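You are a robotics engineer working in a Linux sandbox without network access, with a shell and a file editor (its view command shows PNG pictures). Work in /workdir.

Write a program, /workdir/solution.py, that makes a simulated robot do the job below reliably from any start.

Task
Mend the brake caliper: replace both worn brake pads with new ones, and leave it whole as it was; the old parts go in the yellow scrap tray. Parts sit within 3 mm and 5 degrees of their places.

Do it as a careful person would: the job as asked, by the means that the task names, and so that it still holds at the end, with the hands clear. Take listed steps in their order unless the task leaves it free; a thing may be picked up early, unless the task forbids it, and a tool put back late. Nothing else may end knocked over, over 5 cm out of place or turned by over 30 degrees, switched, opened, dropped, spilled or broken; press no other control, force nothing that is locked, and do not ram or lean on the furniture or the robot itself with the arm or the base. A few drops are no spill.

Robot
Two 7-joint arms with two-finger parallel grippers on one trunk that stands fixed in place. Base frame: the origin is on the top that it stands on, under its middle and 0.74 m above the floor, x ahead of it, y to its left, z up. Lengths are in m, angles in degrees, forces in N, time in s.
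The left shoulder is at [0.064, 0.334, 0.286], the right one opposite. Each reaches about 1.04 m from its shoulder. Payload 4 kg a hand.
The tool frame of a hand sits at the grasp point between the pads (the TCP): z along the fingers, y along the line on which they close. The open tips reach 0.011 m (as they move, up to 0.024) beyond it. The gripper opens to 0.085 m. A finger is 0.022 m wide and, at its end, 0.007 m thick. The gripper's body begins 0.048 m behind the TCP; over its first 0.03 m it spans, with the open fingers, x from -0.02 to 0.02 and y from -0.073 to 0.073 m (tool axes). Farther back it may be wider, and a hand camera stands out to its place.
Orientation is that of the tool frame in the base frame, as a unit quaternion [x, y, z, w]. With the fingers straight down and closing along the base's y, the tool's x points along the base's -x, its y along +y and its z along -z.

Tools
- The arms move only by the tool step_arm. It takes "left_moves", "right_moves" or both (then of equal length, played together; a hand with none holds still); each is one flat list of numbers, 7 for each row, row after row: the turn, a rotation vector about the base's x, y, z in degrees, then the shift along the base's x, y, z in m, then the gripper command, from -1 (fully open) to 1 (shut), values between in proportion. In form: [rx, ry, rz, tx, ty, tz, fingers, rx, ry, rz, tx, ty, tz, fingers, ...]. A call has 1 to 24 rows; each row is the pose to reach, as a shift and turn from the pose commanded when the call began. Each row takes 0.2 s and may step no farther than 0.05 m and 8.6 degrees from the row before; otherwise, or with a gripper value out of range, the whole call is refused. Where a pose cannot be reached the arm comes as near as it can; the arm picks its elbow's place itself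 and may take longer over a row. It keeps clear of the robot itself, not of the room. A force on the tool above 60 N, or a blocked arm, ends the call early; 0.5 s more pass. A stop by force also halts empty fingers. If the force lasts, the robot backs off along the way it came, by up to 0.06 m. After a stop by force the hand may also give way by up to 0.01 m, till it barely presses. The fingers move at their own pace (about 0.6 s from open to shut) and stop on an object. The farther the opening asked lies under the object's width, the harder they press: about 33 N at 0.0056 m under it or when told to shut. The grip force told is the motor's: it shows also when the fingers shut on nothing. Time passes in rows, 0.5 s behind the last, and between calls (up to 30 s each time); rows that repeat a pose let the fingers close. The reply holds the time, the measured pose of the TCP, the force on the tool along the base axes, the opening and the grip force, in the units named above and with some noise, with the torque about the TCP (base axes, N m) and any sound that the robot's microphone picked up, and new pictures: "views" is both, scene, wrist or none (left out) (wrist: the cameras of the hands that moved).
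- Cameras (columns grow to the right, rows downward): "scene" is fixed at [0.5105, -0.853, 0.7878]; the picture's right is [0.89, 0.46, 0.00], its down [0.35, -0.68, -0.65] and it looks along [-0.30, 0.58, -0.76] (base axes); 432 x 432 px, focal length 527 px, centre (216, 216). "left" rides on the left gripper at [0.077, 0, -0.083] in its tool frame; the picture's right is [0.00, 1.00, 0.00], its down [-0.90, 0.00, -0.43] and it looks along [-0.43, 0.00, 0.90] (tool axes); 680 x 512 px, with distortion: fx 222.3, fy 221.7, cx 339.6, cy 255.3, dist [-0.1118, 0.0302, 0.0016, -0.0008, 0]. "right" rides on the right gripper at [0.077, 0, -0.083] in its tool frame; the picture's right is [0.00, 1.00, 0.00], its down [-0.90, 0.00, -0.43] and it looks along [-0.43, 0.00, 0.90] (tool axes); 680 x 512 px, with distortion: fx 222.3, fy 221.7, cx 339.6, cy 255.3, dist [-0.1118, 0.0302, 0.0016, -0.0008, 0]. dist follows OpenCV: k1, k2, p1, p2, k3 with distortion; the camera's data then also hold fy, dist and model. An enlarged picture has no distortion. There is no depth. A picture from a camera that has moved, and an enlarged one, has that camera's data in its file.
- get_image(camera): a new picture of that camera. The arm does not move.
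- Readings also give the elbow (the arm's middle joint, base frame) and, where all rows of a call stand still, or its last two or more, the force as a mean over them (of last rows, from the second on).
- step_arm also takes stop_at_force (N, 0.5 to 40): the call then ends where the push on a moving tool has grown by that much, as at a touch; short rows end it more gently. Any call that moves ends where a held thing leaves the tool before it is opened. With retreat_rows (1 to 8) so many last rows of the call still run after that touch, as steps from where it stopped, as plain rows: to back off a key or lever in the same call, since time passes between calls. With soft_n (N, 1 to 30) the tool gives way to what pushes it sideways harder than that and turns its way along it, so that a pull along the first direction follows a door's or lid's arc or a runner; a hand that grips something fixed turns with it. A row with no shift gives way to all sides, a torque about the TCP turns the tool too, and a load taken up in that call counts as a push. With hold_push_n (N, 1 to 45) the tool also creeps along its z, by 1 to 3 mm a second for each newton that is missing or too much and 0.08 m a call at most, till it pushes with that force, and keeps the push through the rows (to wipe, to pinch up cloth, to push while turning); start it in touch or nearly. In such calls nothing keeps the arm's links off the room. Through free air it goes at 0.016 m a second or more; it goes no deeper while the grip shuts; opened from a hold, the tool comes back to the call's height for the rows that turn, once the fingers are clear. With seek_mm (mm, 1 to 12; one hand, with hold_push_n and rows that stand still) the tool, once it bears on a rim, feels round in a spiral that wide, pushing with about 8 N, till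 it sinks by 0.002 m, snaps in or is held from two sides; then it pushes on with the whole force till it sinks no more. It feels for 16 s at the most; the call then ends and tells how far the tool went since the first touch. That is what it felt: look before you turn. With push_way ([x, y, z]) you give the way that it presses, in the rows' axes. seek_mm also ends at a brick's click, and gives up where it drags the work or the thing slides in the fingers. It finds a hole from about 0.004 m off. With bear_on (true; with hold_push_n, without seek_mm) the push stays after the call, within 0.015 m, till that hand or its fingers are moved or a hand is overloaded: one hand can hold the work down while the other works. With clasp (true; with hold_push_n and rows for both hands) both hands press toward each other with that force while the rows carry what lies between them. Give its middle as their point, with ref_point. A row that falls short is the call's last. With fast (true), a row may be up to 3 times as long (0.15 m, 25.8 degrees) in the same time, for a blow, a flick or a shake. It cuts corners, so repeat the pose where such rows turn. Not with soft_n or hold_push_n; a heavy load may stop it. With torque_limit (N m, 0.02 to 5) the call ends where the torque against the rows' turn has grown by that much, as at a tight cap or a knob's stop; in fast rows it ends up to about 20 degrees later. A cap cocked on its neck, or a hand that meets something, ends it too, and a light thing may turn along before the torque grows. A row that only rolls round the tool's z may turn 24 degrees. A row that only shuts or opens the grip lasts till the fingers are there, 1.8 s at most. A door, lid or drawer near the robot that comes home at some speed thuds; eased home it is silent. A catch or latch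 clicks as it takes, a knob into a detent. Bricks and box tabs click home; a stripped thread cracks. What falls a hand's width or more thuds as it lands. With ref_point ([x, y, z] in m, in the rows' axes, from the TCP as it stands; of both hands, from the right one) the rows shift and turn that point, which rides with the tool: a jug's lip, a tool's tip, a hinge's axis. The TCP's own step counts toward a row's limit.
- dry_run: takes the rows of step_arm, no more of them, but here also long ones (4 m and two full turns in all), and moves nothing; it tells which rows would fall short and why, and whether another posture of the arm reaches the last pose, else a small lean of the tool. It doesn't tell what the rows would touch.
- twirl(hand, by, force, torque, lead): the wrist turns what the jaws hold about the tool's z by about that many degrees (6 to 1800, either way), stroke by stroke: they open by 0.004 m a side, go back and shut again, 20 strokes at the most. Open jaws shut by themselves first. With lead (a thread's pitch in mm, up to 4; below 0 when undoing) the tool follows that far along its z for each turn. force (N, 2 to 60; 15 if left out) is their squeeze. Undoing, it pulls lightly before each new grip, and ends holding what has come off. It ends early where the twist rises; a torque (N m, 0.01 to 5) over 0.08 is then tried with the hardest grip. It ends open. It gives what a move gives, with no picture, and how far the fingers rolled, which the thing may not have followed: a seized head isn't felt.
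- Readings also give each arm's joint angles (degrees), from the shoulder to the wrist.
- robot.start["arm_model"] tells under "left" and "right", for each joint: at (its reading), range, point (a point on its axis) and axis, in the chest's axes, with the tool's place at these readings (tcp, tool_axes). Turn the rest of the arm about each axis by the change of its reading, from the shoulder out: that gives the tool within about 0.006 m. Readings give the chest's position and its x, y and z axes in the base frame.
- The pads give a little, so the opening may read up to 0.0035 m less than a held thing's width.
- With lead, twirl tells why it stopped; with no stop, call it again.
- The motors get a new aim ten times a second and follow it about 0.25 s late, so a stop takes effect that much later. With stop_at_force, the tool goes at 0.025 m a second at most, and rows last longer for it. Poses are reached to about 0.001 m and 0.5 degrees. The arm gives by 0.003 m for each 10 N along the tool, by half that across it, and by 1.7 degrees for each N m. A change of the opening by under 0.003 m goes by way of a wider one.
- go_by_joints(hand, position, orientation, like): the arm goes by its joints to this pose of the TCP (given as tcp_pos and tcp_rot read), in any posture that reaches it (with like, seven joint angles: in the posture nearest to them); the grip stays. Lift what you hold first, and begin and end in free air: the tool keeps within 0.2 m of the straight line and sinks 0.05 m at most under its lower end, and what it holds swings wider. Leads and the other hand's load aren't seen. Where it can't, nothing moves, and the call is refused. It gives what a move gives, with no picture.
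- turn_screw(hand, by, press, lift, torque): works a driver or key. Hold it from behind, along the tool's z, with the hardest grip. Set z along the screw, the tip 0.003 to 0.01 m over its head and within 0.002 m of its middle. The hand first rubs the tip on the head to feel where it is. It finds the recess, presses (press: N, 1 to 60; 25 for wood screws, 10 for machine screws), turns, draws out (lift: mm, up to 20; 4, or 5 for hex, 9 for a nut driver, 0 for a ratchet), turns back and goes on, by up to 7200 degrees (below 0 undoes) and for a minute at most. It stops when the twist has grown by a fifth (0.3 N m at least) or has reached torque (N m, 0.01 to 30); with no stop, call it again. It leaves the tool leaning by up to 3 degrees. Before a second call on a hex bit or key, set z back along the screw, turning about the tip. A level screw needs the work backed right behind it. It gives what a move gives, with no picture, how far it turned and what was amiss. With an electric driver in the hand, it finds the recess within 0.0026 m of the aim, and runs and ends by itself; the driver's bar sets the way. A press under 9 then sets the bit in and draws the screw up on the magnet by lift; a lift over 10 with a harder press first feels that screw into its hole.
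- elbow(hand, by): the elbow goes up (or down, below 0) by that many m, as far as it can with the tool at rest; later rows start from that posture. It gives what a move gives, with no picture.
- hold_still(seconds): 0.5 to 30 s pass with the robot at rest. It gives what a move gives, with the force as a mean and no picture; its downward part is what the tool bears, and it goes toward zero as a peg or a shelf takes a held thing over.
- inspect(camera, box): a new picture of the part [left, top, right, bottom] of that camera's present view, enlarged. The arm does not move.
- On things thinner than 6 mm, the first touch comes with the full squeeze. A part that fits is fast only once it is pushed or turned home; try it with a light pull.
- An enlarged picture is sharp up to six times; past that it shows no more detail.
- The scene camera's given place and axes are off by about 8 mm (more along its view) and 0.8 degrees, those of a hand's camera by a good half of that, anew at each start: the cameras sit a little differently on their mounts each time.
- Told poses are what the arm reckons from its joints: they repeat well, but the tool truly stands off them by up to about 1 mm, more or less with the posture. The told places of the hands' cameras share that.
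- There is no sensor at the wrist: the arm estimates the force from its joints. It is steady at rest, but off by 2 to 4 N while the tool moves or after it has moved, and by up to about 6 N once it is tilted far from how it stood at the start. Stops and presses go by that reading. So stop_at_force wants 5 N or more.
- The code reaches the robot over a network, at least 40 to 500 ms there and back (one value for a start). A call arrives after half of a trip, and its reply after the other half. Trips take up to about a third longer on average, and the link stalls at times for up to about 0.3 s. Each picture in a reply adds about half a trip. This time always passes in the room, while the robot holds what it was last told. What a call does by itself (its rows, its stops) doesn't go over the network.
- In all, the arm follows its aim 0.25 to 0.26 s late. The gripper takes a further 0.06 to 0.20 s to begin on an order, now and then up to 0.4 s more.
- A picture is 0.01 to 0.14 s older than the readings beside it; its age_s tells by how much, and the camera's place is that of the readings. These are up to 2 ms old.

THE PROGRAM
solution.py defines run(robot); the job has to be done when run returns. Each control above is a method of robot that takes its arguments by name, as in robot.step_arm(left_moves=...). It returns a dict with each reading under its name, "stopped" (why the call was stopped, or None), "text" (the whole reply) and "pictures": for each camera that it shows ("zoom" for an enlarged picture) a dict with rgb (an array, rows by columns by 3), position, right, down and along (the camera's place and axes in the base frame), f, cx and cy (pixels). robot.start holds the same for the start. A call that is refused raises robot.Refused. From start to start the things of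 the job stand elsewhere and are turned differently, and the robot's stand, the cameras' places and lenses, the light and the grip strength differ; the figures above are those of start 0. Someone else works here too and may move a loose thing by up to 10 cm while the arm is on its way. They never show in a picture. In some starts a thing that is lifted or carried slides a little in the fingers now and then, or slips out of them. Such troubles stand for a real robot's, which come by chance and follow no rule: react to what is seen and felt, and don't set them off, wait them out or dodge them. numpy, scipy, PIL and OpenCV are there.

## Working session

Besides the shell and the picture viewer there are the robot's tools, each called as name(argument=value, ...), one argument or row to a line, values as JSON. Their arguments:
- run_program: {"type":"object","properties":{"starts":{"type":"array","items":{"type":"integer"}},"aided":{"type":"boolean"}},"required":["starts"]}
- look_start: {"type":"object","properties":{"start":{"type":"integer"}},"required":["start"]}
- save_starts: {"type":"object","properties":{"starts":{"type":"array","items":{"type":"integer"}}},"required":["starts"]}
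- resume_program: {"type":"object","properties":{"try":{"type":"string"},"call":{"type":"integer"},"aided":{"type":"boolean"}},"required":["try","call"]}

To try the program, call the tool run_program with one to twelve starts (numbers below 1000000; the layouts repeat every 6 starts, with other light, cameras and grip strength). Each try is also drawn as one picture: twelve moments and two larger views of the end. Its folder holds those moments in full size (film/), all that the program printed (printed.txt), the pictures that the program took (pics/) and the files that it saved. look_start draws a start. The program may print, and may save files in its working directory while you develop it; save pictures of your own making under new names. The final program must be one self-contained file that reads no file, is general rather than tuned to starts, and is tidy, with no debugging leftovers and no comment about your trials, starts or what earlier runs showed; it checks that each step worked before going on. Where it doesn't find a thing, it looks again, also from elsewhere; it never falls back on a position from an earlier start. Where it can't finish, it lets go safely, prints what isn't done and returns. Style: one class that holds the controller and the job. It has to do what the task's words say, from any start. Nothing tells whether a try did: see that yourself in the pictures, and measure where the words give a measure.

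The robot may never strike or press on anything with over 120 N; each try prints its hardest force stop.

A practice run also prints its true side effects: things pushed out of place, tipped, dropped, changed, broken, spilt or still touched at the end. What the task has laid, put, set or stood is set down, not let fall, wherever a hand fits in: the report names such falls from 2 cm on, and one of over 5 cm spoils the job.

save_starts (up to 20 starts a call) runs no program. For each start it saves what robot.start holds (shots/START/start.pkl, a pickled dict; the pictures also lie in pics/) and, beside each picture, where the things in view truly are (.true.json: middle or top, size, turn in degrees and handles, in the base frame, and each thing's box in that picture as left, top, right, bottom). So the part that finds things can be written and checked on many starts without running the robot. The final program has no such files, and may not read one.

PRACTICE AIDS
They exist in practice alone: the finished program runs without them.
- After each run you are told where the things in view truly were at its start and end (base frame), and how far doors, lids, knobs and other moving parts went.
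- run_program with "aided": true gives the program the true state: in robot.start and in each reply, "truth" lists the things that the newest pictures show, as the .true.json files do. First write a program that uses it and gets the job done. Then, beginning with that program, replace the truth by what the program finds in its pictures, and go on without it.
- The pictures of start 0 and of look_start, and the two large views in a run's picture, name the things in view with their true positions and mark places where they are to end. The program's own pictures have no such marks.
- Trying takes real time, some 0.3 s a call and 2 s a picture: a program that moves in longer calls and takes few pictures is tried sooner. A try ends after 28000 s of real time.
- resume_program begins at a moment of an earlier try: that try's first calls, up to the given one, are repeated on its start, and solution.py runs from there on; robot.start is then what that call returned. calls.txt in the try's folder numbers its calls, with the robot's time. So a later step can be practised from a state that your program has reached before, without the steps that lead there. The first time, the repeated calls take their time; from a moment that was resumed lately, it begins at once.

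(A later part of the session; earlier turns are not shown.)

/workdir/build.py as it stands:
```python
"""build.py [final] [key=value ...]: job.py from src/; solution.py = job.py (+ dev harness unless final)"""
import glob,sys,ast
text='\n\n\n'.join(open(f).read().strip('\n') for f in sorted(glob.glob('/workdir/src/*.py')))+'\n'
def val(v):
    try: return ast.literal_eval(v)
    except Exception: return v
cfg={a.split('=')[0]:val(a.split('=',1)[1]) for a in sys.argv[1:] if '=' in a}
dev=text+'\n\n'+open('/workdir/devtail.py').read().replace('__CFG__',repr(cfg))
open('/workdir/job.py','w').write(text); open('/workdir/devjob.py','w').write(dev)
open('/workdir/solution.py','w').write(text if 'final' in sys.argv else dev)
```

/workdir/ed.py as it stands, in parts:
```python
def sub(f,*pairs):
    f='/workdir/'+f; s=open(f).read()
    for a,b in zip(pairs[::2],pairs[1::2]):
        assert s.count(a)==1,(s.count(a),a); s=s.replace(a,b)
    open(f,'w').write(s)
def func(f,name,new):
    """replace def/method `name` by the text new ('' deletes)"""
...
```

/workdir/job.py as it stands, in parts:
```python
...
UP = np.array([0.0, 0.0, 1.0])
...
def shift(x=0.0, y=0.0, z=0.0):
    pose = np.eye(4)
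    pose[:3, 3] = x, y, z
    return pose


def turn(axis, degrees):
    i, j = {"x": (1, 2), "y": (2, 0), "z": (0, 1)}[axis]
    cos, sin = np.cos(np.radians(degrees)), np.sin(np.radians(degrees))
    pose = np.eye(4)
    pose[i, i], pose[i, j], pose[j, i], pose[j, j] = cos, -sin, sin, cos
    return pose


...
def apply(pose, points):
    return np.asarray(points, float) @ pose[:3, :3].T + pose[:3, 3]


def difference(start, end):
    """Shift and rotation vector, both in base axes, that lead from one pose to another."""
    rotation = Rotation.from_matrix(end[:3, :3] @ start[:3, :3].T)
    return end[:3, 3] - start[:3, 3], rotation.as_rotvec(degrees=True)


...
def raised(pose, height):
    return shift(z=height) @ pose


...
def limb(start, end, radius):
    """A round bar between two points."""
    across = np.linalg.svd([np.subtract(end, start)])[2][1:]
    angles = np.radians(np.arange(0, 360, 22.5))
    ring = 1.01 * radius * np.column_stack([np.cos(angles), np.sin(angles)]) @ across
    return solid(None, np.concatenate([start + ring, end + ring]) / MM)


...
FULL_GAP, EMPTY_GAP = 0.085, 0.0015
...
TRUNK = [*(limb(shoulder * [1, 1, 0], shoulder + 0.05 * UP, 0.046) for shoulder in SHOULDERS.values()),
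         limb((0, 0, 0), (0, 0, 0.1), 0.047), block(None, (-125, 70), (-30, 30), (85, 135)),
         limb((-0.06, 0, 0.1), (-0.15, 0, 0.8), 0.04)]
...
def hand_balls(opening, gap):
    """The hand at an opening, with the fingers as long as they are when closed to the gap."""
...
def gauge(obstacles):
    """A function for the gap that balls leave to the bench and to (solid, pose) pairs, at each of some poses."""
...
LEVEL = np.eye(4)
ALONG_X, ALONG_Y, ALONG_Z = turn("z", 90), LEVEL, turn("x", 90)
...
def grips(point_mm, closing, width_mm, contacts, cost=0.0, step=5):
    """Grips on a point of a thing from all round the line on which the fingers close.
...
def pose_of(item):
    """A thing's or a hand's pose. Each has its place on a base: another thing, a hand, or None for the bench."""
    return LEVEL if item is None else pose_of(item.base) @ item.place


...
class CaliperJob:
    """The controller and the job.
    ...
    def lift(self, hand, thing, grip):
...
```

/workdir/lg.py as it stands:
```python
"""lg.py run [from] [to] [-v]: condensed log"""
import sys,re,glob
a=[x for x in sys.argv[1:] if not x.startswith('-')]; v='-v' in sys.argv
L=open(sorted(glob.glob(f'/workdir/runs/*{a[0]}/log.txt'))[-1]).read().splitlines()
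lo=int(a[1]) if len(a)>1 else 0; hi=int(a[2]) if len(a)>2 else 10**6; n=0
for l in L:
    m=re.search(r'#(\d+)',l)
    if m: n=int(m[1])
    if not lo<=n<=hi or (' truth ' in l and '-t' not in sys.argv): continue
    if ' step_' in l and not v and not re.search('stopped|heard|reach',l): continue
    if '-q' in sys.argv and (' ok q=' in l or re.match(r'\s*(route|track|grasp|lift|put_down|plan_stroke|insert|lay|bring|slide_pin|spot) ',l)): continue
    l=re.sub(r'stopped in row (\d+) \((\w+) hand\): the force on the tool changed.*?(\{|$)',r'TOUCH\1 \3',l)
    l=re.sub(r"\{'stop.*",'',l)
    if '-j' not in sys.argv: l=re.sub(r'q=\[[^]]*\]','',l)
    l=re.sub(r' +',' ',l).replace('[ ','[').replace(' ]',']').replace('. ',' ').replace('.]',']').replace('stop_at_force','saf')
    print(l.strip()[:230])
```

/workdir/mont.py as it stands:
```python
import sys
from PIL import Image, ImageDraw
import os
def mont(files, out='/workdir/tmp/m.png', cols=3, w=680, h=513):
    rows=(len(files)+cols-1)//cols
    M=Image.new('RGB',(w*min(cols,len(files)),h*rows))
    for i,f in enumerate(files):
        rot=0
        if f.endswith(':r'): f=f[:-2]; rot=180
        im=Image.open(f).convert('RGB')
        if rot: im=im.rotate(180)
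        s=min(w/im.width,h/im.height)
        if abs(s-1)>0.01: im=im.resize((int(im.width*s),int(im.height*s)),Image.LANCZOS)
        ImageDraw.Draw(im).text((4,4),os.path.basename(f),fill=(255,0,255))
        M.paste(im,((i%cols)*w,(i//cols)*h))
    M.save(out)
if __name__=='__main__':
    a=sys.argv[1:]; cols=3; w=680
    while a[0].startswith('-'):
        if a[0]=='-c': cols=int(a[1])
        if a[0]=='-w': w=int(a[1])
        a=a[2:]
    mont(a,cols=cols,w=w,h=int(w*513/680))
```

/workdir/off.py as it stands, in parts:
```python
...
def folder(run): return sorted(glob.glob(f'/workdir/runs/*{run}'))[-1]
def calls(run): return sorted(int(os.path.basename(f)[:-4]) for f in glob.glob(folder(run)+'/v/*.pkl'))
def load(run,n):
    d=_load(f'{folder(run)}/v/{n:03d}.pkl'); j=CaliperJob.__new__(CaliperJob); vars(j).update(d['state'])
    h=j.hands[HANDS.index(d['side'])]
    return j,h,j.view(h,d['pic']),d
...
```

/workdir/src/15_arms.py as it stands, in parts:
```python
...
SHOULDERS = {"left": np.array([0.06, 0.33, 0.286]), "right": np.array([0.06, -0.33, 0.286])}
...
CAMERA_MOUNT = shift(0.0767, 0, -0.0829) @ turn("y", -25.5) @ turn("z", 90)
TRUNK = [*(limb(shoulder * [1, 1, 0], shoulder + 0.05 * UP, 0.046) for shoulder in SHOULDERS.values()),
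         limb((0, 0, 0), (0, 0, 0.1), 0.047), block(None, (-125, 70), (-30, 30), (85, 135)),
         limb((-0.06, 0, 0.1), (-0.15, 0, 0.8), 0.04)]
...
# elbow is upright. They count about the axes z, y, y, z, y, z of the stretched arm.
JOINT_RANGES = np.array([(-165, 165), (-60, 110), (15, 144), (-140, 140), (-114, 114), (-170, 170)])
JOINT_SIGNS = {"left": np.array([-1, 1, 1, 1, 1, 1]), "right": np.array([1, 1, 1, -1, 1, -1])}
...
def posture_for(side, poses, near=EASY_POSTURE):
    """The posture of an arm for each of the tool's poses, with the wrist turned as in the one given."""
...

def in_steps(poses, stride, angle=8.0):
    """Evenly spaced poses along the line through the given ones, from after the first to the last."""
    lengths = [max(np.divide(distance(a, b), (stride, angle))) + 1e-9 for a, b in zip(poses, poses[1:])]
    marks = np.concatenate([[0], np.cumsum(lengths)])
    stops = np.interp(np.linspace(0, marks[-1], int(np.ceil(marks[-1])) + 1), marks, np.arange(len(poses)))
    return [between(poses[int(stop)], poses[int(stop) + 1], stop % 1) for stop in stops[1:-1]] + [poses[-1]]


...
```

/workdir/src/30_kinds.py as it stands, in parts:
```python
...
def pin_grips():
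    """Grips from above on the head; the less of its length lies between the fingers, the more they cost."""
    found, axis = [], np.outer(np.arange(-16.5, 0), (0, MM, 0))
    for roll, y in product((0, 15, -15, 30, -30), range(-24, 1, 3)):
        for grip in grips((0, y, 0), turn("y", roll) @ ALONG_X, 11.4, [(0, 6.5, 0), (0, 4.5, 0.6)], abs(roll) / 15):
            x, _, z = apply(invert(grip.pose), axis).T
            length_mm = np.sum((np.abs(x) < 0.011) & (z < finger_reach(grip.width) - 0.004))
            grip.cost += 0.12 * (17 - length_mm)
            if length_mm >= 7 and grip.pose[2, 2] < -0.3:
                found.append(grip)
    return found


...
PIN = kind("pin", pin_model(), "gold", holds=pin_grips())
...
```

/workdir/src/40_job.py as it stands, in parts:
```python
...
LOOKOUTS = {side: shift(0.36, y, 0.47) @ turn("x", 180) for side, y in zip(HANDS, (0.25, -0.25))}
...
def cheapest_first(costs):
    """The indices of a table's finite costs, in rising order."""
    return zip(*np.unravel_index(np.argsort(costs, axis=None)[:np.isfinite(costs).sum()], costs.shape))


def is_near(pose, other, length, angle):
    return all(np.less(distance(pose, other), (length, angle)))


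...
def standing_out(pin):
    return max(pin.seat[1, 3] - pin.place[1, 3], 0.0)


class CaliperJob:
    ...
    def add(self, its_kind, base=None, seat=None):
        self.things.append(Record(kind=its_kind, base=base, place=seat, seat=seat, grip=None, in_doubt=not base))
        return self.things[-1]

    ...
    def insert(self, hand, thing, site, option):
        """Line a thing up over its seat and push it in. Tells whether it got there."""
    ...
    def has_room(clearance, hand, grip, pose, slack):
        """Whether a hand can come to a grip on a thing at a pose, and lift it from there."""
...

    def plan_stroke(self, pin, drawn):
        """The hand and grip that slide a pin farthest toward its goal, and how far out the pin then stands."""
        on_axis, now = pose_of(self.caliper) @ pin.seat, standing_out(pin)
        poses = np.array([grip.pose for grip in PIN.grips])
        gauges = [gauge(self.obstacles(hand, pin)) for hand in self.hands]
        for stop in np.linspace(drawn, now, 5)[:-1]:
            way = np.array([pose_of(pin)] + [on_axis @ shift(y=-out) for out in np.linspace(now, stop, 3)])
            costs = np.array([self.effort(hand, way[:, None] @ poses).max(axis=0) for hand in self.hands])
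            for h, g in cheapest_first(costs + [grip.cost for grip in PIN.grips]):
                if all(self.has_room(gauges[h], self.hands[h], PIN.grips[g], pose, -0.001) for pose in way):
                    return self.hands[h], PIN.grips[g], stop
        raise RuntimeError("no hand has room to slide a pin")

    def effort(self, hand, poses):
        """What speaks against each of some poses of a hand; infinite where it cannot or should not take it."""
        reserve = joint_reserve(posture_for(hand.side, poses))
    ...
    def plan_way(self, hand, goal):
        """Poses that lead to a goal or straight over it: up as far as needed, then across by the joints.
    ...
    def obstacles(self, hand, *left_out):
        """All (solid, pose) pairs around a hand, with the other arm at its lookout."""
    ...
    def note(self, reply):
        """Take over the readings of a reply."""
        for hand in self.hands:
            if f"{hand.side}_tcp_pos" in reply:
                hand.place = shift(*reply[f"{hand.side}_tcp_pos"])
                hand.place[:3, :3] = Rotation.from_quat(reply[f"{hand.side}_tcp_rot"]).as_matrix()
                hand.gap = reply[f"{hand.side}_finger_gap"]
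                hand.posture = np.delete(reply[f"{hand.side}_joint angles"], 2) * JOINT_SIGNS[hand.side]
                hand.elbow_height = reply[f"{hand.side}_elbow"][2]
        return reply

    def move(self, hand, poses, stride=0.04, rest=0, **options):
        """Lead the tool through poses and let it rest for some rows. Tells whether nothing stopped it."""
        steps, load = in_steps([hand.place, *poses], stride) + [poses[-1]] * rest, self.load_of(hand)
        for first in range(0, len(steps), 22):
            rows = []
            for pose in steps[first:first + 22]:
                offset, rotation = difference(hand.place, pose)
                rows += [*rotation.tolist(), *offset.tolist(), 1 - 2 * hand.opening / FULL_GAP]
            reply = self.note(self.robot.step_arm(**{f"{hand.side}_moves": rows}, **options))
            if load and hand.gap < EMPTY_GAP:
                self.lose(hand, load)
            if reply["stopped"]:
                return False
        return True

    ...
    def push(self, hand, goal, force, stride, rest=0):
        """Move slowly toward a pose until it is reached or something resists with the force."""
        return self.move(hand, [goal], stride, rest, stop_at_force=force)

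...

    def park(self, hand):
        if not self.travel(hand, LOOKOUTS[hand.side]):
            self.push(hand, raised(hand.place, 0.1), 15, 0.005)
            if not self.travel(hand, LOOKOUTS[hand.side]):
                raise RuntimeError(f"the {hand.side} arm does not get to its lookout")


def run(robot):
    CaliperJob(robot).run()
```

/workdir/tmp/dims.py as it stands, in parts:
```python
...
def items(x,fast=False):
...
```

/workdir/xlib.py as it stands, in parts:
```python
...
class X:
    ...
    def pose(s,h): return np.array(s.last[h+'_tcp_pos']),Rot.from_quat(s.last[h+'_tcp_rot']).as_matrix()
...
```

```bash
cd /workdir; cat > sm.py <<'E'
"""sm.py RUN: setbacks per start"""
import sys,glob,re,itertools
for f in sorted(glob.glob(f'/workdir/runs/{sys.argv[1]}*/log.txt')):
    n=0;st=0;out=[]
    for l in open(f):
        m=re.search(r'#(\d+)',l); n=int(m[1]) if m else n
        m=re.search(r'=== STEP (\d)',l); st=int(m[1]) if m else st
        if '!!' in l or 'REFUSED' in l or '**' in l or 'Traceback' in l: out.append((f's{st} '+re.sub(r'!! |InterruptedError |the ','',l.strip())[:70],n))
        elif 'FAIL' in l and '-f' in sys.argv: out.append((f's{st} '+' '.join(l.split()[2:6]),n))
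        elif 'heard' in l and '-f' in sys.argv: out.append((f's{st} '+re.search("'heard': '([^']*)",l)[1],n))
    print(f.split('/')[3],'|'.join(f"{k} #{(g:=list(x))[0][1]}"+(f' x{len(g)}' if len(g)>1 else '') for k,x in itertools.groupby(out,lambda o:o[0]))[:900])
E
python3 sm.py 018 -f
```

```text
018_start12 s1 pop #33|s6 snap #197
018_start13 s1 pop #33|s2 pin FAIL q=0.30 cm=0.50 #51|s2 pin FAIL q=0.49 cm=0.54 #78|s5 fingers do not get hold of pin #175 x15|s5 pin FAIL q=0.24 cm=0.50 #369|s6 time limit #387
018_start14 s1 pop #33|s5 REFUSED step_arm row 1 steps farther than a row can; nothing moved #154
018_start15 s1 pop #35|s3 worn pad FAIL q=0.37 #86|s3 worn pad FAIL q=0.45 #106|s6 snap #201
018_start16 s1 pop #32|s6 snap #203
018_start17 s1 pop #33|s2 pin FAIL q=0.31 cm=0.57 #47|s2 pin FAIL q=0.54 cm=0.52 #62|s4 new pad keeps slipping out of fingers #137|s4 new pad FAIL q=0.02 #140|s5 pin FAIL q=0.60 cm=0.84 #170|s5 fingers do not get hold of pin #173 x2|s6 snap #234
```

```bash
cd /workdir && python3 lg.py 018_start13 160 190 -v 2>/dev/null| cut -c1-200; echo; python3 lg.py 018_start14 149 156 -v 2>/dev/null| cut -c1-200; echo; python3 lg.py 018_start17 135 143 -v 2>/dev/null| cut -c1-200; python3 lg.py 018_start17 166 200 -v 2>/dev/null| cut -c1-200
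```

```text
#160 step_4 l t=326.6 p=[193.8 264.5 189.8] F=[0.0 0.2 -1.9] gap=21.9 saf=15
#161 refine new pad ok q=0.91 cm=0.95 q0=0.91 d=[-0 0 -0 -0 0 0] place=[13.1 -0 74.8 121.2 -120.6 -13.2]
#161 refine caliper ok q=0.72 cm=0.77 q0=0.72 d=[-0 0.1 -0.4 0 0 0] place=[200.2 264.2 -0 0.2 0 -97.8]
#162 step_16 l t=332.0 p=[193.5 264.9 173.4] F=[-0.3 -0.5 -1.8] gap=21.9 saf=7
#163 step_22 l t=337.3 p=[193.9 264.9 136.5] F=[-1.4 1.0 0.7] gap=21.9 saf=8 TOUCH22
#164 step_1 l t=338.6 p=[193.9 264.9 136.4] F=[-1.5 0.9 0.1] gap=31.3
#165 step_5 l t=340.4 p=[201.4 264.4 170.5] F=[0.1 -1.3 -2.3] gap=31.3
#166 refine caliper ok q=0.80 cm=0.86 q0=0.80 d=[0.2 0.6 0.2 0.2 0 -0.1] place=[200.7 263.9 0.2 0.3 -0.1 -97.9]
#166 refine new pad ok q=0.88 cm=0.88 q0=0.88 d=[0.3 -0.1 -0.6 0.7 0.1 -0.1] place=[-0.3 -9.2 59.4 -0.1 1 179.9]
=== STEP 5 after call 166: push the pins home
slide_pin pin
plan_stroke pin
-> left [0 -4 16] z [-0 -57 -82] cost=1.0 0.009583528685510573 cpu 5
grasp left pin
#167 step_3 l t=348.3 p=[148.3 292.1 181.2] F=[-0.6 -1.4 -3.0] gap=20.4
#168 step_9 l t=351.1 p=[147.8 291.8 140.2] F=[-0.4 1.4 -0.2] gap=20.4 saf=15
#169 step_1 l t=352.1 p=[148 291.7 140.4] F=[-0.1 1.2 0.0] gap=20.4
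#170 refine caliper ok q=0.73 cm=0.72 q0=0.73 d=[0.2 0.7 0.4 -0.1 -0.1 0.1] place=[201.3 263.6 0.6 0.2 -0.1 -97.8]
#170 refine pin ok q=0.89 cm=0.88 q0=0.89 d=[-0.5 -0.7 -0 0 0 -0.7] place=[-21.4 -68.3 94.6 4.3 0 -0.5]
#171 step_5 l t=357.1 p=[141.7 293.1 128.4] F=[-1.2 0.2 -1.6] gap=20.4 saf=10
#172 refine caliper ok q=0.73 cm=0.68 q0=0.73 d=[0.1 0 0.4 0 0.1 -0] place=[201.4 263.5 1 0.3 -0.1 -97.8]
#172 refine pin ok q=0.91 cm=0.83 q0=0.83 d=[-0.1 0.6 0.4 -0.5 -0 -0.1] place=[-21.7 -68.3 94.6 4.3 0 -0.8]
#173 step_5 l t=362.1 p=[134.7 294 116.5] F=[-1.1 -0.1 0.2] gap=20.4 saf=10 {'left hand out of reach, approached as far as the arm can': "row 5 (row 5: the arm would meet the robot's body; short by 0.
#174 step_1 l t=363.2 p=[134.7 294 116.5] F=[0.2 0.3 0.7] gap=20.4
#175 step_5 l t=365.1 p=[151.9 291.3 146.8] F=[-1.3 0.0 -2.2] gap=20.4
!! InterruptedError the fingers do not get hold of the pin
locate pin
#176 step_4 l t=366.8 p=[165.3 291.3 267.9] F=[-1.3 1.0 -4.5] gap=20.4
#177 hold_0 r t=368.2 p=[360.1 -249.6 469.5] F=[-1.1 -1.4 1.3] gap=85.2 seconds=0.5
#178 refine pin ok q=0.92 cm=0.97 q0=0.92 d=[-0 0.3 -0.1 0.1 0 0.4] place=[-21.7 -68.3 94.5 4.3 0 -0.4]
slide_pin pin
plan_stroke pin
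-> left [-4 -8 15] z [20 -64 -74] cost=2.4 0.00958436143450073 cpu 5
grasp left pin
#179 step_4 l t=377.2 p=[147.8 302.9 137.3] F=[-2.4 -1.2 -0.4] gap=20.4
#180 step_1 l t=378.3 p=[148 302.9 136.7] F=[-1.2 -2.0 -2.3] gap=20.4
#181 refine caliper ok q=0.85 cm=0.85 q0=0.85 d=[-0.2 -0.4 -0.9 -0.1 -0 -0.4] place=[201 263.8 0.1 0.2 0 -98.1]
#181 refine pin ok q=0.88 cm=0.83 q0=0.88 d=[0.5 0.5 0.5 -0.6 -0 0.2] place=[-21.1 -68.3 94.6 4.2 0 -0.1]
#182 step_5 l t=383.2 p=[140.3 301.8 125.2] F=[-0.9 -1.6 -0.8] gap=20.4 saf=10
#183 refine caliper ok q=0.79 cm=0.76 q0=0.79 d=[0.5 0.2 0.6 0 -0.2 0.2] place=[201.2 263.3 0.8 0.1 -0.1 -98]
#183 refine pin ok q=0.89 cm=0.79 q0=0.89 d=[-0.4 -0.9 0 -0 0 -0.5] place=[-21.5 -68.3 94.6 4.2 0 -0.6]
#184 step_6 l t=387.7 p=[136.8 301.1 120.4] F=[-2.8 0.7 -1.3] gap=20.4 saf=10 {'left hand out of reach, approached as far as the arm can': "row 3 (row 3: the arm would meet the robot's body; short by 
#185 step_1 l t=388.8 p=[136.9 301.1 120.5] F=[-3.5 -0.1 -1.5] gap=20.4
#186 step_5 l t=390.7 p=[157.9 305 148.3] F=[-2.2 0.4 -1.4] gap=20.4
!! InterruptedError the fingers do not get hold of the pin
locate pin
#187 step_3 l t=392.3 p=[174.5 329 263.4] F=[-0.9 -1.0 -2.2] gap=20.4
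#188 hold_0 r t=393.7 p=[360.1 -249.6 469.5] F=[-0.5 -0.7 -0.4] gap=85.2 seconds=0.5
#189 refine pin ok q=0.84 cm=0.97 q0=0.84 d=[-0.1 0.5 0.3 -0.4 -0 0.1] place=[-21.5 -68.3 94.5 4.3 0 -0.4]
slide_pin pin
plan_stroke pin
-> left [0 -9 14] z [-0 -64 -77] cost=0.8 0.009585598416542572 cpu 5
grasp left pin
#190 step_4 l t=402.6 p=[146.3 293 136.3] F=[-0.3 -0.3 -2.6] gap=20.4

#149 step_22 l t=312.8 p=[203.1 278.6 132.1] F=[-0.1 0.1 2.1] gap=22.0 saf=8 TOUCH22
#150 step_1 l t=313.9 p=[203.1 278.6 132] F=[-0.5 0.2 1.5] gap=31.2
#151 step_5 l t=315.6 p=[211.5 282.4 165.4] F=[-0.5 -0.5 -0.5] gap=31.2
#152 refine caliper ok q=0.89 cm=0.94 q0=0.89 d=[-0.5 0.2 0.2 0.1 0.1 0.1] place=[207.2 280.7 -0.5 0 0.1 -66]
#152 refine new pad ok q=0.81 cm=0.69 q0=0.81 d=[0.2 0 0.6 0.7 -0.1 -0.1] place=[-0.2 -9.3 60.6 0.2 1.1 179.9]
=== STEP 5 after call 152: push the pins home
slide_pin pin
plan_stroke pin
-> left [9 -21 16] z [-50 0 -87] cost=3.2 0.0 cpu 2
grasp left pin
#153 step_2 l t=320.2 p=[211.8 282.3 205.7] F=[-0.2 -0.4 -0.6] gap=20.5
#154 step_22 l t=326.7 p=[128.7 240.2 179.4] F=[0.0 0.9 1.0] gap=20.5 {'left hand out of reach, approached as far as the arm can': 'row 22 (row 22: joint 1 at its end (1 is at the shoulder); short by 
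REFUSED step_arm row 1 steps farther than a row can; nothing moved
#155 step_11 l t=329.9 p=[360.2 250.3 470.3] F=[0.7 -1.4 -1.5] gap=20.5

#135 step_1 l t=248.1 p=[206.2 541.5 84.9] F=[-0.1 0.3 1.8] gap=21.8
lift left new pad
#136 step_15 l t=250.2 p=[205.8 541.2 110.1] F=[-0.2 1.3 0.2] gap=0.0 saf=25 stopped in row 7 (left hand): the held thing left the tool; the commanded pose is now the
#137 step_1 l t=251.4 p=[205.8 541.3 110.2] F=[-0.2 0.6 0.7] gap=30.0
!! InterruptedError the new pad keeps slipping out of the fingers
locate new pad
#138 step_3 l t=252.7 p=[122.4 541.8 166.2] F=[1.1 0.1 -0.7] gap=30.0
#139 hold_0 r t=253.9 p=[360.5 -249.8 470.2] F=[-0.5 -0.7 -0.6] gap=85.0 seconds=0.5
#140 refine new pad FAIL q=0.02 cm=0.07 q0=0.00 d=[-0.9 8.6 -1.1 0 2.6 0] place=[199.5 571.3 7 90 0 0]
spot left new pad
#142 refine pad board ok q=0.94 cm=0.92 q0=0.94 d=[0.2 0.5 0.3 0 0 -0.1] place=[163.2 539.2 -0.1 -0 0 -86.4]
#142 found new pad q=0.96 [201 542 39] up [1 1 100] pad board cpu 9 TRUE (210 249 90 y-98 t1) (201 542 39 y-86 t1)
#143 refine new pad ok q=0.95 cm=0.93 q0=0.95 d=[-0.4 -0.5 -0.4 -0.1 0.1 0.1] place=[-0.1 40.2 8.6 0.5 -0.4 0.1]
bring new pad
route new pad
-> left w=22 cost=1.5 z=[18 1 -98] to caliper [-0 -9 60] up [0 0 100] z [-17 3 -99] cpu 0
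grasp left new pad
#166 step_9 l t=316.2 p=[146.5 280.8 134.8] F=[1.2 1.3 -0.1] gap=19.9 saf=15
#167 step_1 l t=317.1 p=[146.5 280.7 135] F=[1.1 1.3 0.0] gap=19.9
#168 refine caliper ok q=0.63 cm=0.59 q0=0.63 d=[0.4 0.6 0.8 -0.1 -0.1 -0.2] place=[203.4 249.9 0.6 0.1 -0.1 -98.4]
#168 refine pin ok q=0.89 cm=0.84 q0=0.89 d=[1.2 -1.5 0 -0 -0 0.9] place=[-21.2 -69.6 94.2 4.6 0 -0.2]
#169 step_5 l t=321.7 p=[138.4 280.8 123.8] F=[2.1 0.5 -1.8] gap=19.9 saf=10
#170 refine caliper ok q=0.61 cm=0.58 q0=0.61 d=[-0.2 0.3 -0.1 -0.1 0.1 0.4] place=[203.7 250 0.5 0.1 0 -98.1]
#170 refine pin FAIL q=0.60 cm=0.84 q0=0.42 d=[-0.2 -8.6 -2.3 2.3 0 -0.2] place=[-21.2 -69.6 94.2 4.6 0 -0.2]
#171 step_5 l t=326.2 p=[129.1 282.1 110.5] F=[2.3 1.5 -0.9] gap=19.9 saf=10 {'left hand out of reach, approached as far as the arm can': "row 5 (row 5: the arm would meet the robot's body; short by 0
#172 step_1 l t=327.1 p=[129.4 282.1 110.5] F=[1.6 1.1 -0.5] gap=19.9
#173 step_5 l t=328.7 p=[149.4 279.4 139.8] F=[0.1 0.2 -1.1] gap=19.9
!! InterruptedError the fingers do not get hold of the pin
locate pin
#174 step_4 l t=330.2 p=[166.4 277.6 266.2] F=[0.8 0.9 -1.5] gap=19.9
#175 hold_0 r t=331.4 p=[360.5 -249.8 470.3] F=[-0.3 -0.6 -1.8] gap=85.0 seconds=0.5
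#176 refine pin ok q=0.98 cm=0.97 q0=0.96 d=[-0.6 -1.9 -0.9 0.9 0 0.1] place=[-21.8 -69.6 94.1 4.7 0 -0.2]
slide_pin pin
plan_stroke pin
-> right [10 -18 17] z [-49 -17 -85] cost=3.8 0.0 cpu 4
grasp right pin
#177 step_8 l t=340.6 p=[360.1 250.7 470.2] F=[0.1 1.0 -0.7] gap=19.9
#178 step_19 r t=345.3 p=[118.9 256.1 139.8] F=[1.3 1.9 -3.0] gap=20.7
#179 step_1 r t=346.2 p=[118.7 256.6 140.7] F=[0.6 1.4 -3.1] gap=20.7
#180 refine caliper ok q=0.83 cm=0.84 q0=0.83 d=[0.3 -0.6 -1 -0 -0.3 -0.2] place=[203 249.8 -0.5 -0.3 -0.2 -98.2]
#180 refine pin ok q=0.87 cm=0.96 q0=0.87 d=[-0.7 -1.1 0 -0 0 -1.2] place=[-22.5 -69.6 94.1 4.7 0.1 -1.5]
#181 step_6 r t=350.7 p=[117.5 265.9 126.2] F=[0.1 2.4 -2.4] gap=20.7 saf=10
#182 refine caliper ok q=0.79 cm=0.83 q0=0.79 d=[-0.1 0 -0.1 -0 0.2 0.1] place=[203 249.9 -0.6 -0.1 0 -98.1]
#182 refine pin ok q=0.93 cm=0.95 q0=0.93 d=[0 -1 0 -0 -0 0.2] place=[-22.4 -69.6 94.1 4.7 0.1 -1.3]
#183 step_5 r t=355.0 p=[117.6 272.4 113.2] F=[0.9 3.6 -2.8] gap=20.7 saf=10 {'right hand out of reach, approached as far as the arm can': "row 5 (row 5: the arm would meet the robot's body; short by 
#184 step_1 r t=355.9 p=[117.6 272.5 113.4] F=[0.9 3.4 -2.8] gap=20.7
#185 step_5 r t=357.5 p=[118.3 255 143.8] F=[-0.2 2.2 -2.8] gap=20.7
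!! InterruptedError the fingers do not get hold of the pin
locate pin
#186 step_9 r t=360.1 p=[118.3 175 227] F=[-0.7 1.1 -2.6] gap=20.7
#187 hold_0 r t=361.2 p=[118 175.1 226.5] F=[-0.6 0.7 -2.1] gap=20.7 seconds=0.5
#188 refine pin ok q=0.95 cm=0.95 q0=0.95 d=[0.7 -0.3 -0.8 0.9 0 0.9] place=[-21.5 -69.6 94 4.8 0 -0.1]
slide_pin pin
plan_stroke pin
-> right [10 -18 17] z [-49 -17 -85] cost=3.8 0.0 cpu 4
grasp right pin
#189 step_15 r t=371.4 p=[117.4 256.2 178.5] F=[0.3 0.3 -2.5] gap=20.7
#190 step_8 r t=373.7 p=[118.9 256.7 140] F=[0.9 0.9 -4.1] gap=20.7 saf=15
#191 step_1 r t=374.6 p=[118.9 256.6 140.1] F=[1.1 1.4 -3.9] gap=20.7
#192 refine caliper ok q=0.69 cm=0.95 q0=0.69 d=[0.4 2.2 0.6 0.2 -0.1 -0.1] place=[205.2 249.1 -0 0 -0.2 -98.2]
#192 refine pin ok q=0.63 cm=0.87 q0=0.59 d=[-0.8 -0.2 0.7 -0.8 -0 -1] place=[-23 -69.6 94.1 4.8 0.1 -2]
#193 step_6 r t=379.1 p=[119.2 265.8 126.5] F=[0.9 2.0 -2.9] gap=20.7 saf=10
#194 refine caliper ok q=0.68 cm=0.96 q0=0.68 d=[0.2 0.1 -0.2 -0 0 -0.1] place=[205.2 248.9 -0.2 0 -0.2 -98.3]
#194 refine pin ok q=0.70 cm=0.86 q0=0.70 d=[0.6 0 0 -0 -0 0.8] place=[-22.4 -69.6 94.1 4.7 0 -1.2]
#195 step_5 r t=383.3 p=[118.6 274.7 109.3] F=[-0.1 2.1 -2.2] gap=20.7 saf=10
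#196 step_1 r t=384.8 p=[118.6 274.7 109.1] F=[0.1 1.8 -1.7] gap=11.3
#197 step_4 r t=386.2 p=[119.8 272.5 115] F=[1.3 2.7 -4.0] gap=11.3 saf=15
#198 step_22 r t=391.3 p=[159.5 267.5 114.7] F=[-6.7 3.7 -5.8] gap=11.3 saf=20
#199 step_1 r t=392.8 p=[159.6 267.6 114.7] F=[-0.8 2.3 -3.0] gap=20.7
#200 step_5 r t=394.4 p=[166.6 249 145] F=[0.5 2.1 -1.4] gap=20.7
```

```bash
cd /workdir
grep -h -o "out of reach.*" runs/018*/log.txt | cut -c45-330 | sort | uniq | head -8
cat > tmp/hook_look.py <<'E'
def hook(job):
    h = job.hands[0]; out = []
    base = pose_of(job.caliper)
    for x in (-0.06, -0.021, 0.021):
      for roll in (0, 20, -20):
        for lean in (25, 35, 45, 55):
            g = [g for g in grips((0, 0, 0), turn('y', roll) @ ALONG_X, 11.4, [(0, 6.5, 0)]) if abs(g.pose[1, 2] + np.sin(np.radians(lean))) < .01 and g.pose[2, 2] < 0 and g.pose[1, 0] > 0][0]
            P = [base @ shift(x, -0.045 - 0.003 * k, 0.098) @ g.pose for k in range(24)]
            rows = []
            for p in P:
                o, r = difference(h.place, p); rows += [*r.tolist(), *o.tolist(), 1 - 2 * h.opening / FULL_GAP]
            r = job.robot._r.dry_run(left_moves=rows)
            out.append((x, roll, lean, P, {k: v for k, v in r.items() if k not in ('pictures', 'truth')}))
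    _pk.dump(out, open('dry.pkl', 'wb'))
    CaliperJob.steps = lambda self: []; CaliperJob.park = lambda s, h: None
E
python3 build.py resume=/workdir/runs/018_start13/v/170.pkl hook=/workdir/tmp/hook_look.py
```

```text
an': "row 1 (row 1: the arm would meet the robot's body; short by 0.003 m and 0.0 degrees)"}
an': "row 2 (row 2: the arm would meet the robot's body; short by 0.003 m and 0.0 degrees)"}
an': "row 2 (row 2: the arm would meet the robot's body; short by 0.004 m and 0.0 degrees)"}
an': "row 2 (row 2: the arm would meet the robot's body; short by 0.005 m and 0.0 degrees)"}
an': "row 2 (row 2: the arm would meet the robot's body; short by 0.006 m and 0.0 degrees)"}
an': "row 3 (row 3: the arm would meet the robot's body; short by 0.005 m and 0.0 degrees)"}
an': "row 3 (row 3: the arm would meet the robot's body; short by 0.006 m and 0.0 degrees)"}
an': "row 5 (row 5: the arm would meet the robot's body; short by 0.003 m and 0.0 degrees)"}
```

resume_program(
  try="018_start13",
  call=170,
)

```text
start 13: the program ran to its end; ended at 368 s after 37 calls; force stops 0; side effects: none; picture: runs/019_start13/film.png
truly, at the start (base frame, m): brake caliper middle [0.201, 0.264, 0.056], turned -98.0 degrees; new brake pad middle [0.114, 0.557, 0.039], turned -103.0 degrees; new brake pad middle [0.201, 0.537, 0.039], turned -103.0 degrees; pad pin middle [0.193, 0.286, 0.098], turned -98.0 degrees; pad pin middle [0.187, 0.245, 0.098], turned -98.0 degrees; dust cover middle [0.201, 0.264, 0.116], turned -98.0 degrees; yellow scrap tray top [0.232, 0.002, 0.004], turned -119.0 degrees; brake caliper leaflet middle [0.483, 0.207, 0.133], turned -89.0 degrees; yellow scrap tray middle [0.232, 0.002, 0.02], turned -119.0 degrees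; teal t-shirt middle [0.515, 0.892, 0.038], its own corners (two of the hem, then the upper outer ends) [[0.387, 0.941, 0.006], [0.457, 0.784, 0.006], [0.534, 0.811, 0.018], [0.478, 0.945, 0.005]], the middle of its top edge [0.558, 0.81, 0.008], 13% lying open; brake pad board middle [0.165, 0.545, 0.016], turned -103.0 degrees; washing basket middle [0.393, 0.884, 0.043], turned -90.0 degrees
truly, at the end (base frame, m): brake caliper middle [0.201, 0.264, 0.056], turned -98.0 degrees; new brake pad middle [0.207, 0.263, 0.09], turned -98.0 degrees; new brake pad middle [0.195, 0.265, 0.09], turned 82.0 degrees; pad pin middle [0.155, 0.291, 0.096], turned -99.0 degrees; pad pin middle [0.148, 0.249, 0.096], turned -98.0 degrees; dust cover middle [0.08, 0.139, 0.01], turned -60.0 degrees; worn brake pad middle [0.198, 0.023, 0.007], turned 121.0 degrees; worn brake pad middle [0.265, -0.019, 0.007], turned 121.0 degrees; yellow scrap tray top [0.232, 0.002, 0.004], turned -119.0 degrees; brake pad board middle [0.165, 0.545, 0.016], turned -103.0 degrees; yellow scrap tray middle [0.232, 0.002, 0.02], turned -119.0 degrees; brake caliper leaflet middle [0.483, 0.207, 0.133], turned -89.0 degrees
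```

```bash
cd /workdir && python3 - <<'E'
import pickle
o=pickle.load(open('runs/019_start13/dry.pkl','rb'))
print(o[13][4])
E
```

```text
{'stopped': None, 'text': "left hand would fall short: row 14, 15, 16, 17, 18, 19, 20, 21, 22, 23, 24 (row 14: the arm would meet the robot's body; short by 0.005 m and 0.0 degrees; no clear posture reaches the last pose from here)", 'left hand would fall short': "row 14, 15, 16, 17, 18, 19, 20, 21, 22, 23, 24 (row 14: the arm would meet the robot's body; short by 0.005 m and 0.0 degrees; no clear posture reaches the last pose from here)"}
```

```bash
cd /workdir && cat > tmp/a.py <<'E'
from off import *
import pickle,re
o=pickle.load(open('runs/019_start13/dry.pkl','rb'))
B=hand_balls(0.0204,0.0114)
for x,roll,lean,P,r in o:
    m=re.search(r"\(row (\d+): ([^;]*); short by ([\d.]+) m",r['text'])
    if not m: print(x,roll,lean,'ok',gauge([(TRUNK[0],LEVEL)])(B,P).min()*1e3); continue
    k=int(m[1])-1; c=apply(P[k],B[:,:3]); g=np.hypot(c[:,0]-.06,c[:,1]-.33)-.046-B[:,3]; i=g.argmin()
    print(x,roll,lean,k+1,m[2][-12:],m[3],f'gap {g[i]*1e3:.0f} lim {g[i]*1e3+float(m[3])*1e3:.0f}',(B[i]*1e3).round(),round(c[i,2]*1e3))
E
python3 - < tmp/a.py
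```

```text
-0.06 0 25 13 he shoulder) 0.004 gap -1 lim 3 [-52.   8. -80.  16.] 209
-0.06 0 35 13 robot's body 0.004 gap 8 lim 12 [-10.  11.  24.   1.] 99
-0.06 0 45 13 robot's body 0.004 gap 8 lim 12 [-10.  11.  24.   1.] 101
-0.06 0 55 14 robot's body 0.006 gap 6 lim 12 [-10.  11.  24.   1.] 103
-0.06 20 25 13 robot's body 0.004 gap 1 lim 5 [-52.  -8. -80.  16.] 205
-0.06 20 35 13 robot's body 0.004 gap 8 lim 12 [-10.  17.  24.   1.] 93
-0.06 20 45 13 robot's body 0.004 gap 8 lim 12 [-10.  11.  24.   1.] 97
-0.06 20 55 14 robot's body 0.006 gap 6 lim 12 [-10.  11.  24.   1.] 99
-0.06 -20 25 13 robot's body 0.004 gap 8 lim 12 [-10.  17.  24.   1.] 103
-0.06 -20 35 13 robot's body 0.004 gap 8 lim 12 [-10.  17.  24.   1.] 105
-0.06 -20 45 13 robot's body 0.004 gap 8 lim 12 [-10.  17.  24.   1.] 107
-0.06 -20 55 14 robot's body 0.006 gap 6 lim 12 [-10.  17.  24.   1.] 108
-0.021 0 25 14 he shoulder) 0.005 gap -2 lim 3 [-52.  -8. -80.  16.] 209
-0.021 0 35 14 robot's body 0.005 gap 5 lim 10 [-10. -17.  24.   1.] 99
-0.021 0 45 14 robot's body 0.005 gap 6 lim 11 [-10. -17.  24.   1.] 101
-0.021 0 55 14 robot's body 0.004 gap 7 lim 11 [-10. -17.  24.   1.] 103
-0.021 20 25 14 robot's body 0.005 gap 6 lim 11 [-10. -17.  24.   1.] 103
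-0.021 20 35 14 robot's body 0.005 gap 6 lim 11 [-10. -17.  24.   1.] 105
-0.021 20 45 14 robot's body 0.004 gap 6 lim 10 [-10. -17.  24.   1.] 107
-0.021 20 55 14 robot's body 0.003 gap 7 lim 10 [-10. -17.  24.   1.] 108
-0.021 -20 25 14 he shoulder) 0.005 gap -4 lim 1 [-52.   8. -80.  16.] 205
-0.021 -20 35 14 robot's body 0.005 gap 6 lim 11 [-10. -17.  24.   1.] 93
-0.021 -20 45 14 robot's body 0.005 gap 6 lim 11 [-10. -17.  24.   1.] 95
-0.021 -20 55 14 robot's body 0.004 gap 6 lim 10 [-10. -17.  24.   1.] 97
0.021 0 25 18 he shoulder) 0.005 gap 13 lim 18 [-52.  -8. -80.  16.] 208
0.021 0 35 ok 7.647959314327192
0.021 0 45 ok 8.468265241068645
0.021 0 55 ok 8.711614708120297
0.021 20 25 ok 8.973630797206956
0.021 20 35 ok 9.659878405276302
0.021 20 45 ok 10.455297110145569
0.021 20 55 ok 11.132430007712474
0.021 -20 25 12 he shoulder) 0.005 gap 6 lim 11 [-52.  -8. -80.  16.] 199
0.021 -20 35 23 he shoulder) 0.005 gap -7 lim -2 [-52.  -8. -80.  16.] 198
0.021 -20 45 ok 7.940562874791951
0.021 -20 55 ok 7.989560747902115
```

```bash
cd /workdir && python3 lg.py 018_start14 130 156 -v -j 2>/dev/null| grep step_ | cut -c1-125 | sed 's/F=\[[^]]*\]//' ; grep -h -o "out of reach.*" runs/018_start14/log.txt; python3 - <<'E'
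import pickle,glob,re,numpy as np
s=pickle.load(open('shots/2/start.pkl','rb'))
for side in ('left','right'):
    m=s['arm_model'][side]; print(side,[j['range'] for j in m['joints']] if 'joints' in m else m.keys())
for f in sorted(glob.glob('runs/018*/log.txt')):
    for sd in 'lr':
        Q=np.array([[int(x) for x in m[1].split()] for m in re.finditer(r'step_\d+ '+sd+r' .*? q=\[([^]]*)\]',open(f).read())])
        if len(Q)>20: print(f[5:16],sd,Q.min(0),Q.max(0))
E
```

```text
#130 step_22 l t=270.3 p=[220 286.6 132.2]  gap=22.0 q=[38 11 41 140 -17 47 173] saf=8 TOUCH22
#131 step_1 l t=271.4 p=[219.7 286.6 132.1]  gap=31.2 q=[38 11 41 140 -17 47 173]
#132 step_5 l t=273.1 p=[228.5 290.4 166.1]  gap=31.2 q=[39 6 42 135 -11 55 166]
#134 step_20 l t=279.2 p=[199.3 555.6 116]  gap=31.2 q=[-19 25 75 142 -57 49 139]
#135 step_1 l t=280.1 p=[199.4 555.6 116]  gap=31.2 q=[-19 25 75 142 -57 49 139]
#137 step_6 l t=282.9 p=[201.6 555.6 99.7]  gap=31.2 q=[-24 28 70 144 -63 48 146] saf=10
#139 step_5 l t=285.6 p=[206.7 556.3 80.8]  gap=31.2 q=[-26 33 67 144 -70 48 150] saf=10
#140 step_1 l t=287.0 p=[206.9 556 81]  gap=22.0 q=[-26 32 67 144 -70 48 150]
#141 step_15 l t=290.8 p=[206.9 555.6 151.2]  gap=22.0 q=[-6 19 85 138 -46 51 125] saf=25
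#143 step_20 l t=296.3 p=[202.7 279.2 242.7]  gap=22.0 q=[124 15 136 130 -13 77 176]
#144 step_9 l t=298.8 p=[203 278.1 202.4]  gap=22.0 q=[126 8 132 135 -11 65 169] saf=15
#146 step_7 l t=302.2 p=[203.6 278.4 186.3]  gap=22.0 q=[126 4 129 137 -10 60 166] saf=15
#148 step_17 l t=307.6 p=[203.4 278.8 170.6]  gap=22.0 q=[126 0 126 139 -7 55 161] saf=7
#149 step_22 l t=312.8 p=[203.1 278.6 132.1]  gap=22.0 q=[134 -11 128 143 2 43 148] saf=8 TOUCH22
#150 step_1 l t=313.9 p=[203.1 278.6 132]  gap=31.2 q=[134 -11 128 143 2 43 148]
#151 step_5 l t=315.6 p=[211.5 282.4 165.4]  gap=31.2 q=[126 -3 124 138 -4 53 158]
#153 step_2 l t=320.2 p=[211.8 282.3 205.7]  gap=20.5 q=[121 8 128 134 -11 66 170]
#154 step_22 l t=326.7 p=[128.7 240.2 179.4]  gap=20.5 q=[176 -35 91 135 24 75 -106] {'left hand out of reach,
REFUSED step_arm row 1 steps farther than a row can; nothing moved
#155 step_11 l t=329.9 p=[360.2 250.3 470.3]  gap=20.5 q=[125 -27 68 77 27 111 -50]
out of reach, approached as far as the arm can': 'row 22 (row 22: joint 1 at its end (1 is at the shoulder); short by 0.003 m and 7.0 degrees)'}
left dict_keys(['at', 'range', 'point', 'axis', 'slides', 'tcp', 'tool_axes'])
right dict_keys(['at', 'range', 'point', 'axis', 'slides', 'tcp', 'tool_axes'])
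018_start12 r [ -52   -8  -29   76  -53   29 -133] [108  48  50 143  32 104 137]
018_start13 l [ -55  -22  -61   75  -56   24 -137] [101  52  35 144  33 104 144]
018_start14 l [ -26  -35  -49   76  -70   31 -106] [176  55 136 144  27 111 176]
018_start15 l [ -34  -21  -59   76  -18   26 -122] [ 45  55   3 136  32 104  93]
018_start16 r [ -50   -4  -43   76  -62   33 -134] [111  53  56 143  27 104 124]
018_start17 l [ -76  -13 -128   74  -39   15 -144] [102  58  24 144  40 104 122]
018_start17 r [ -1   0 -44  75 -31  11 -59] [ 84  43  24 106  31 104  78]
```

```bash
cd /workdir && grep -c " elbow" runs/018*/log.txt | tr '\n' ' '; python3 - <<'E'
import sys; sys.path.insert(0,'/workdir')
from ed import *
J='src/40_job.py'
sub('src/15_arms.py','''TRUNK = [*(limb(shoulder * [1, 1, 0], shoulder + 0.05 * UP, 0.046) for shoulder in SHOULDERS.values()),
''','''TRUNK = [*(limb((x, y, 0), (x, y, height), radius)
           for x, y, _ in SHOULDERS.values() for height, radius in ((0.15, 0.06), (0.336, 0.051))),
''','''limb((0, 0, 0), (0, 0, 0.1), 0.047)''','''limb((0, 0, 0), (0, 0, 0.1), 0.055)''',
'JOINT_RANGES = np.array([(-165, 165)','JOINT_RANGES = np.array([(-140, 140)')
sub('src/30_kinds.py','range(-24, 1, 3)','range(-24, 4, 3)')
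func(J,'plan_stroke','''
    def plan_stroke(self, pin, drawn):
        """The hand and grip that best slide a pin to its goal or part of the way, and how far out it then stands."""
        on_axis, now = pose_of(self.caliper) @ pin.seat, standing_out(pin)
        stops = np.linspace(drawn, now, 6)[:-1]
        ways = np.array([[pose_of(pin)] + [on_axis @ shift(y=-out) for out in np.linspace(now, stop, 3)] for stop in stops])
        tools = ways[:, :, None] @ np.array([grip.pose for grip in PIN.grips])
        costs = np.array([self.effort(hand, tools).max(axis=1) for hand in self.hands])
        costs += np.add.outer([0, 3, 3.5, 4.5, 6], [grip.cost for grip in PIN.grips])
        gauges = [gauge(self.obstacles(hand, pin)) for hand in self.hands]
        for h, s, g in cheapest_first(costs):
            if all(self.has_room(gauges[h], self.hands[h], PIN.grips[g], pose, -0.001) for pose in ways[s]):
                return self.hands[h], PIN.grips[g], stops[s]
        raise RuntimeError("no hand has room to slide a pin")
''')
func(J,'travel','''
    def go(self, hand, goal):
        """Go to a pose on a clear way, feeling for things on the last of the way down. Tells whether it got there."""
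        way = None if is_near(hand.place, goal, 0.004, 2) else self.plan_way(hand, goal)
        if way:
            rise, drop = way[0][2, 3] - hand.place[2, 3], way[-1][2, 3] - goal[2, 3]
            stretches = [way[:1]] * int(rise > 0.02) + [way[1:]] + [[raised(goal, 0.04)]] * int(drop > 0.06)
            if all(self.move(hand, stretch) for stretch in stretches) and drop > 0.02:
                if not self.push(hand, goal, 15, 0.005):
                    self.move(hand, way[-1:])
        return is_near(hand.place, goal, 0.004, 2)

    def travel(self, hand, goal):
        """Go to a pose, by way of the lookout if the direct way fails or winds the arm up."""
        if self.go(hand, goal) and abs(hand.joints[0]) < 145:
            return True
        self.park(hand)
        return self.go(hand, goal)
''')
func(J,'park','''
    def park(self, hand):
        """Bring an arm to its lookout, and unwind its joints there."""
        lookout = LOOKOUTS[hand.side]
        if not self.go(hand, lookout):
            self.push(hand, raised(hand.place, 0.1), 15, 0.005)
            if not self.go(hand, lookout):
                raise RuntimeError(f"the {hand.side} arm does not get to its lookout")
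        joints = np.insert(posture_for(hand.side, lookout) * JOINT_SIGNS[hand.side], 2, 0)
        if np.abs(hand.joints - joints).max() > 45:
            self.note(self.robot.go_by_joints(hand=hand.side, position=lookout[:3, 3].tolist(), like=joints.tolist(),
                                              orientation=Rotation.from_matrix(lookout[:3, :3]).as_quat().tolist()))
''')
sub(J,'''                hand.posture = np.delete(reply[f"{hand.side}_joint angles"], 2) * JOINT_SIGNS[hand.side]
                hand.elbow_height = reply[f"{hand.side}_elbow"][2]
''','''                hand.joints = np.array(reply[f"{hand.side}_joint angles"])
                hand.posture = np.delete(hand.joints, 2) * JOINT_SIGNS[hand.side]
                hand.posture[0] += hand.joints[2] * -JOINT_SIGNS[hand.side][0]
''',
'''            if reply["stopped"]:
                return False''','''            if reply["stopped"] or not is_near(hand.place, pose, 0.009, 4):
                return False''')
sub('src/15_arms.py','def in_steps(poses, stride, angle=8.0):','def in_steps(poses, stride, angle=7.5):')
E
python3 build.py; cat > tmp/a.py <<'E'
from off import *
import re
for run,sd in (('018_start14','left'),('018_start16','right'),('018_start17','left')):
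  L=open(folder(run)+'/log.txt').read()
  for n in calls(run)[12::9]:
    j,h,v,d=load(run,n); m=re.search(rf'#{n-1} step.* q=\[([^]]*)\]',L)
    if m: print(h.side,m[1],posture_for(h.side,h.place).round())
E
python3 - < tmp/a.py
```

```text
runs/018_start12/log.txt:0 runs/018_start13/log.txt:0 runs/018_start14/log.txt:0 runs/018_start15/log.txt:0 runs/018_start16/log.txt:0 runs/018_start17/log.txt:0 left 45 19 -9 137 11 55 -86 [-53.  18. 137.   8.  54. -83.]
left 54 -3 51 133 -5 63 155 [ -3.  -1. 131.  -8.  63. 158.]
right 1 6 5 140 -1 40 -3 [ -3.   6. 140.   1.  39.   4.]
right 8 1 6 131 -3 66 -7 [  2.   1. 131.   3.  66.   7.]
right 10 6 10 134 -4 56 -5 [  1.   6. 133.   3.  55.   6.]
right 66 30 -26 133 15 51 -15 [ 86.  27. 133.  -3.  49.  -2.]
left 68 19 10 137 9 54 -60 [-60.  19. 137.  12.  55. -64.]
left 2 2 -20 128 -3 64 -12 [-21.   1. 129.  -4.  63. -11.]
left -58 10 12 142 -27 27 -90 [ 68.  10. 141. -23.  26. -95.]
right 82 32 2 106 -30 14 -58 [ 81.  32. 105.  27.  14.  61.]
left 31 41 -45 133 19 37 -60 [-63.  31. 134. -22.  38. -13.]
```

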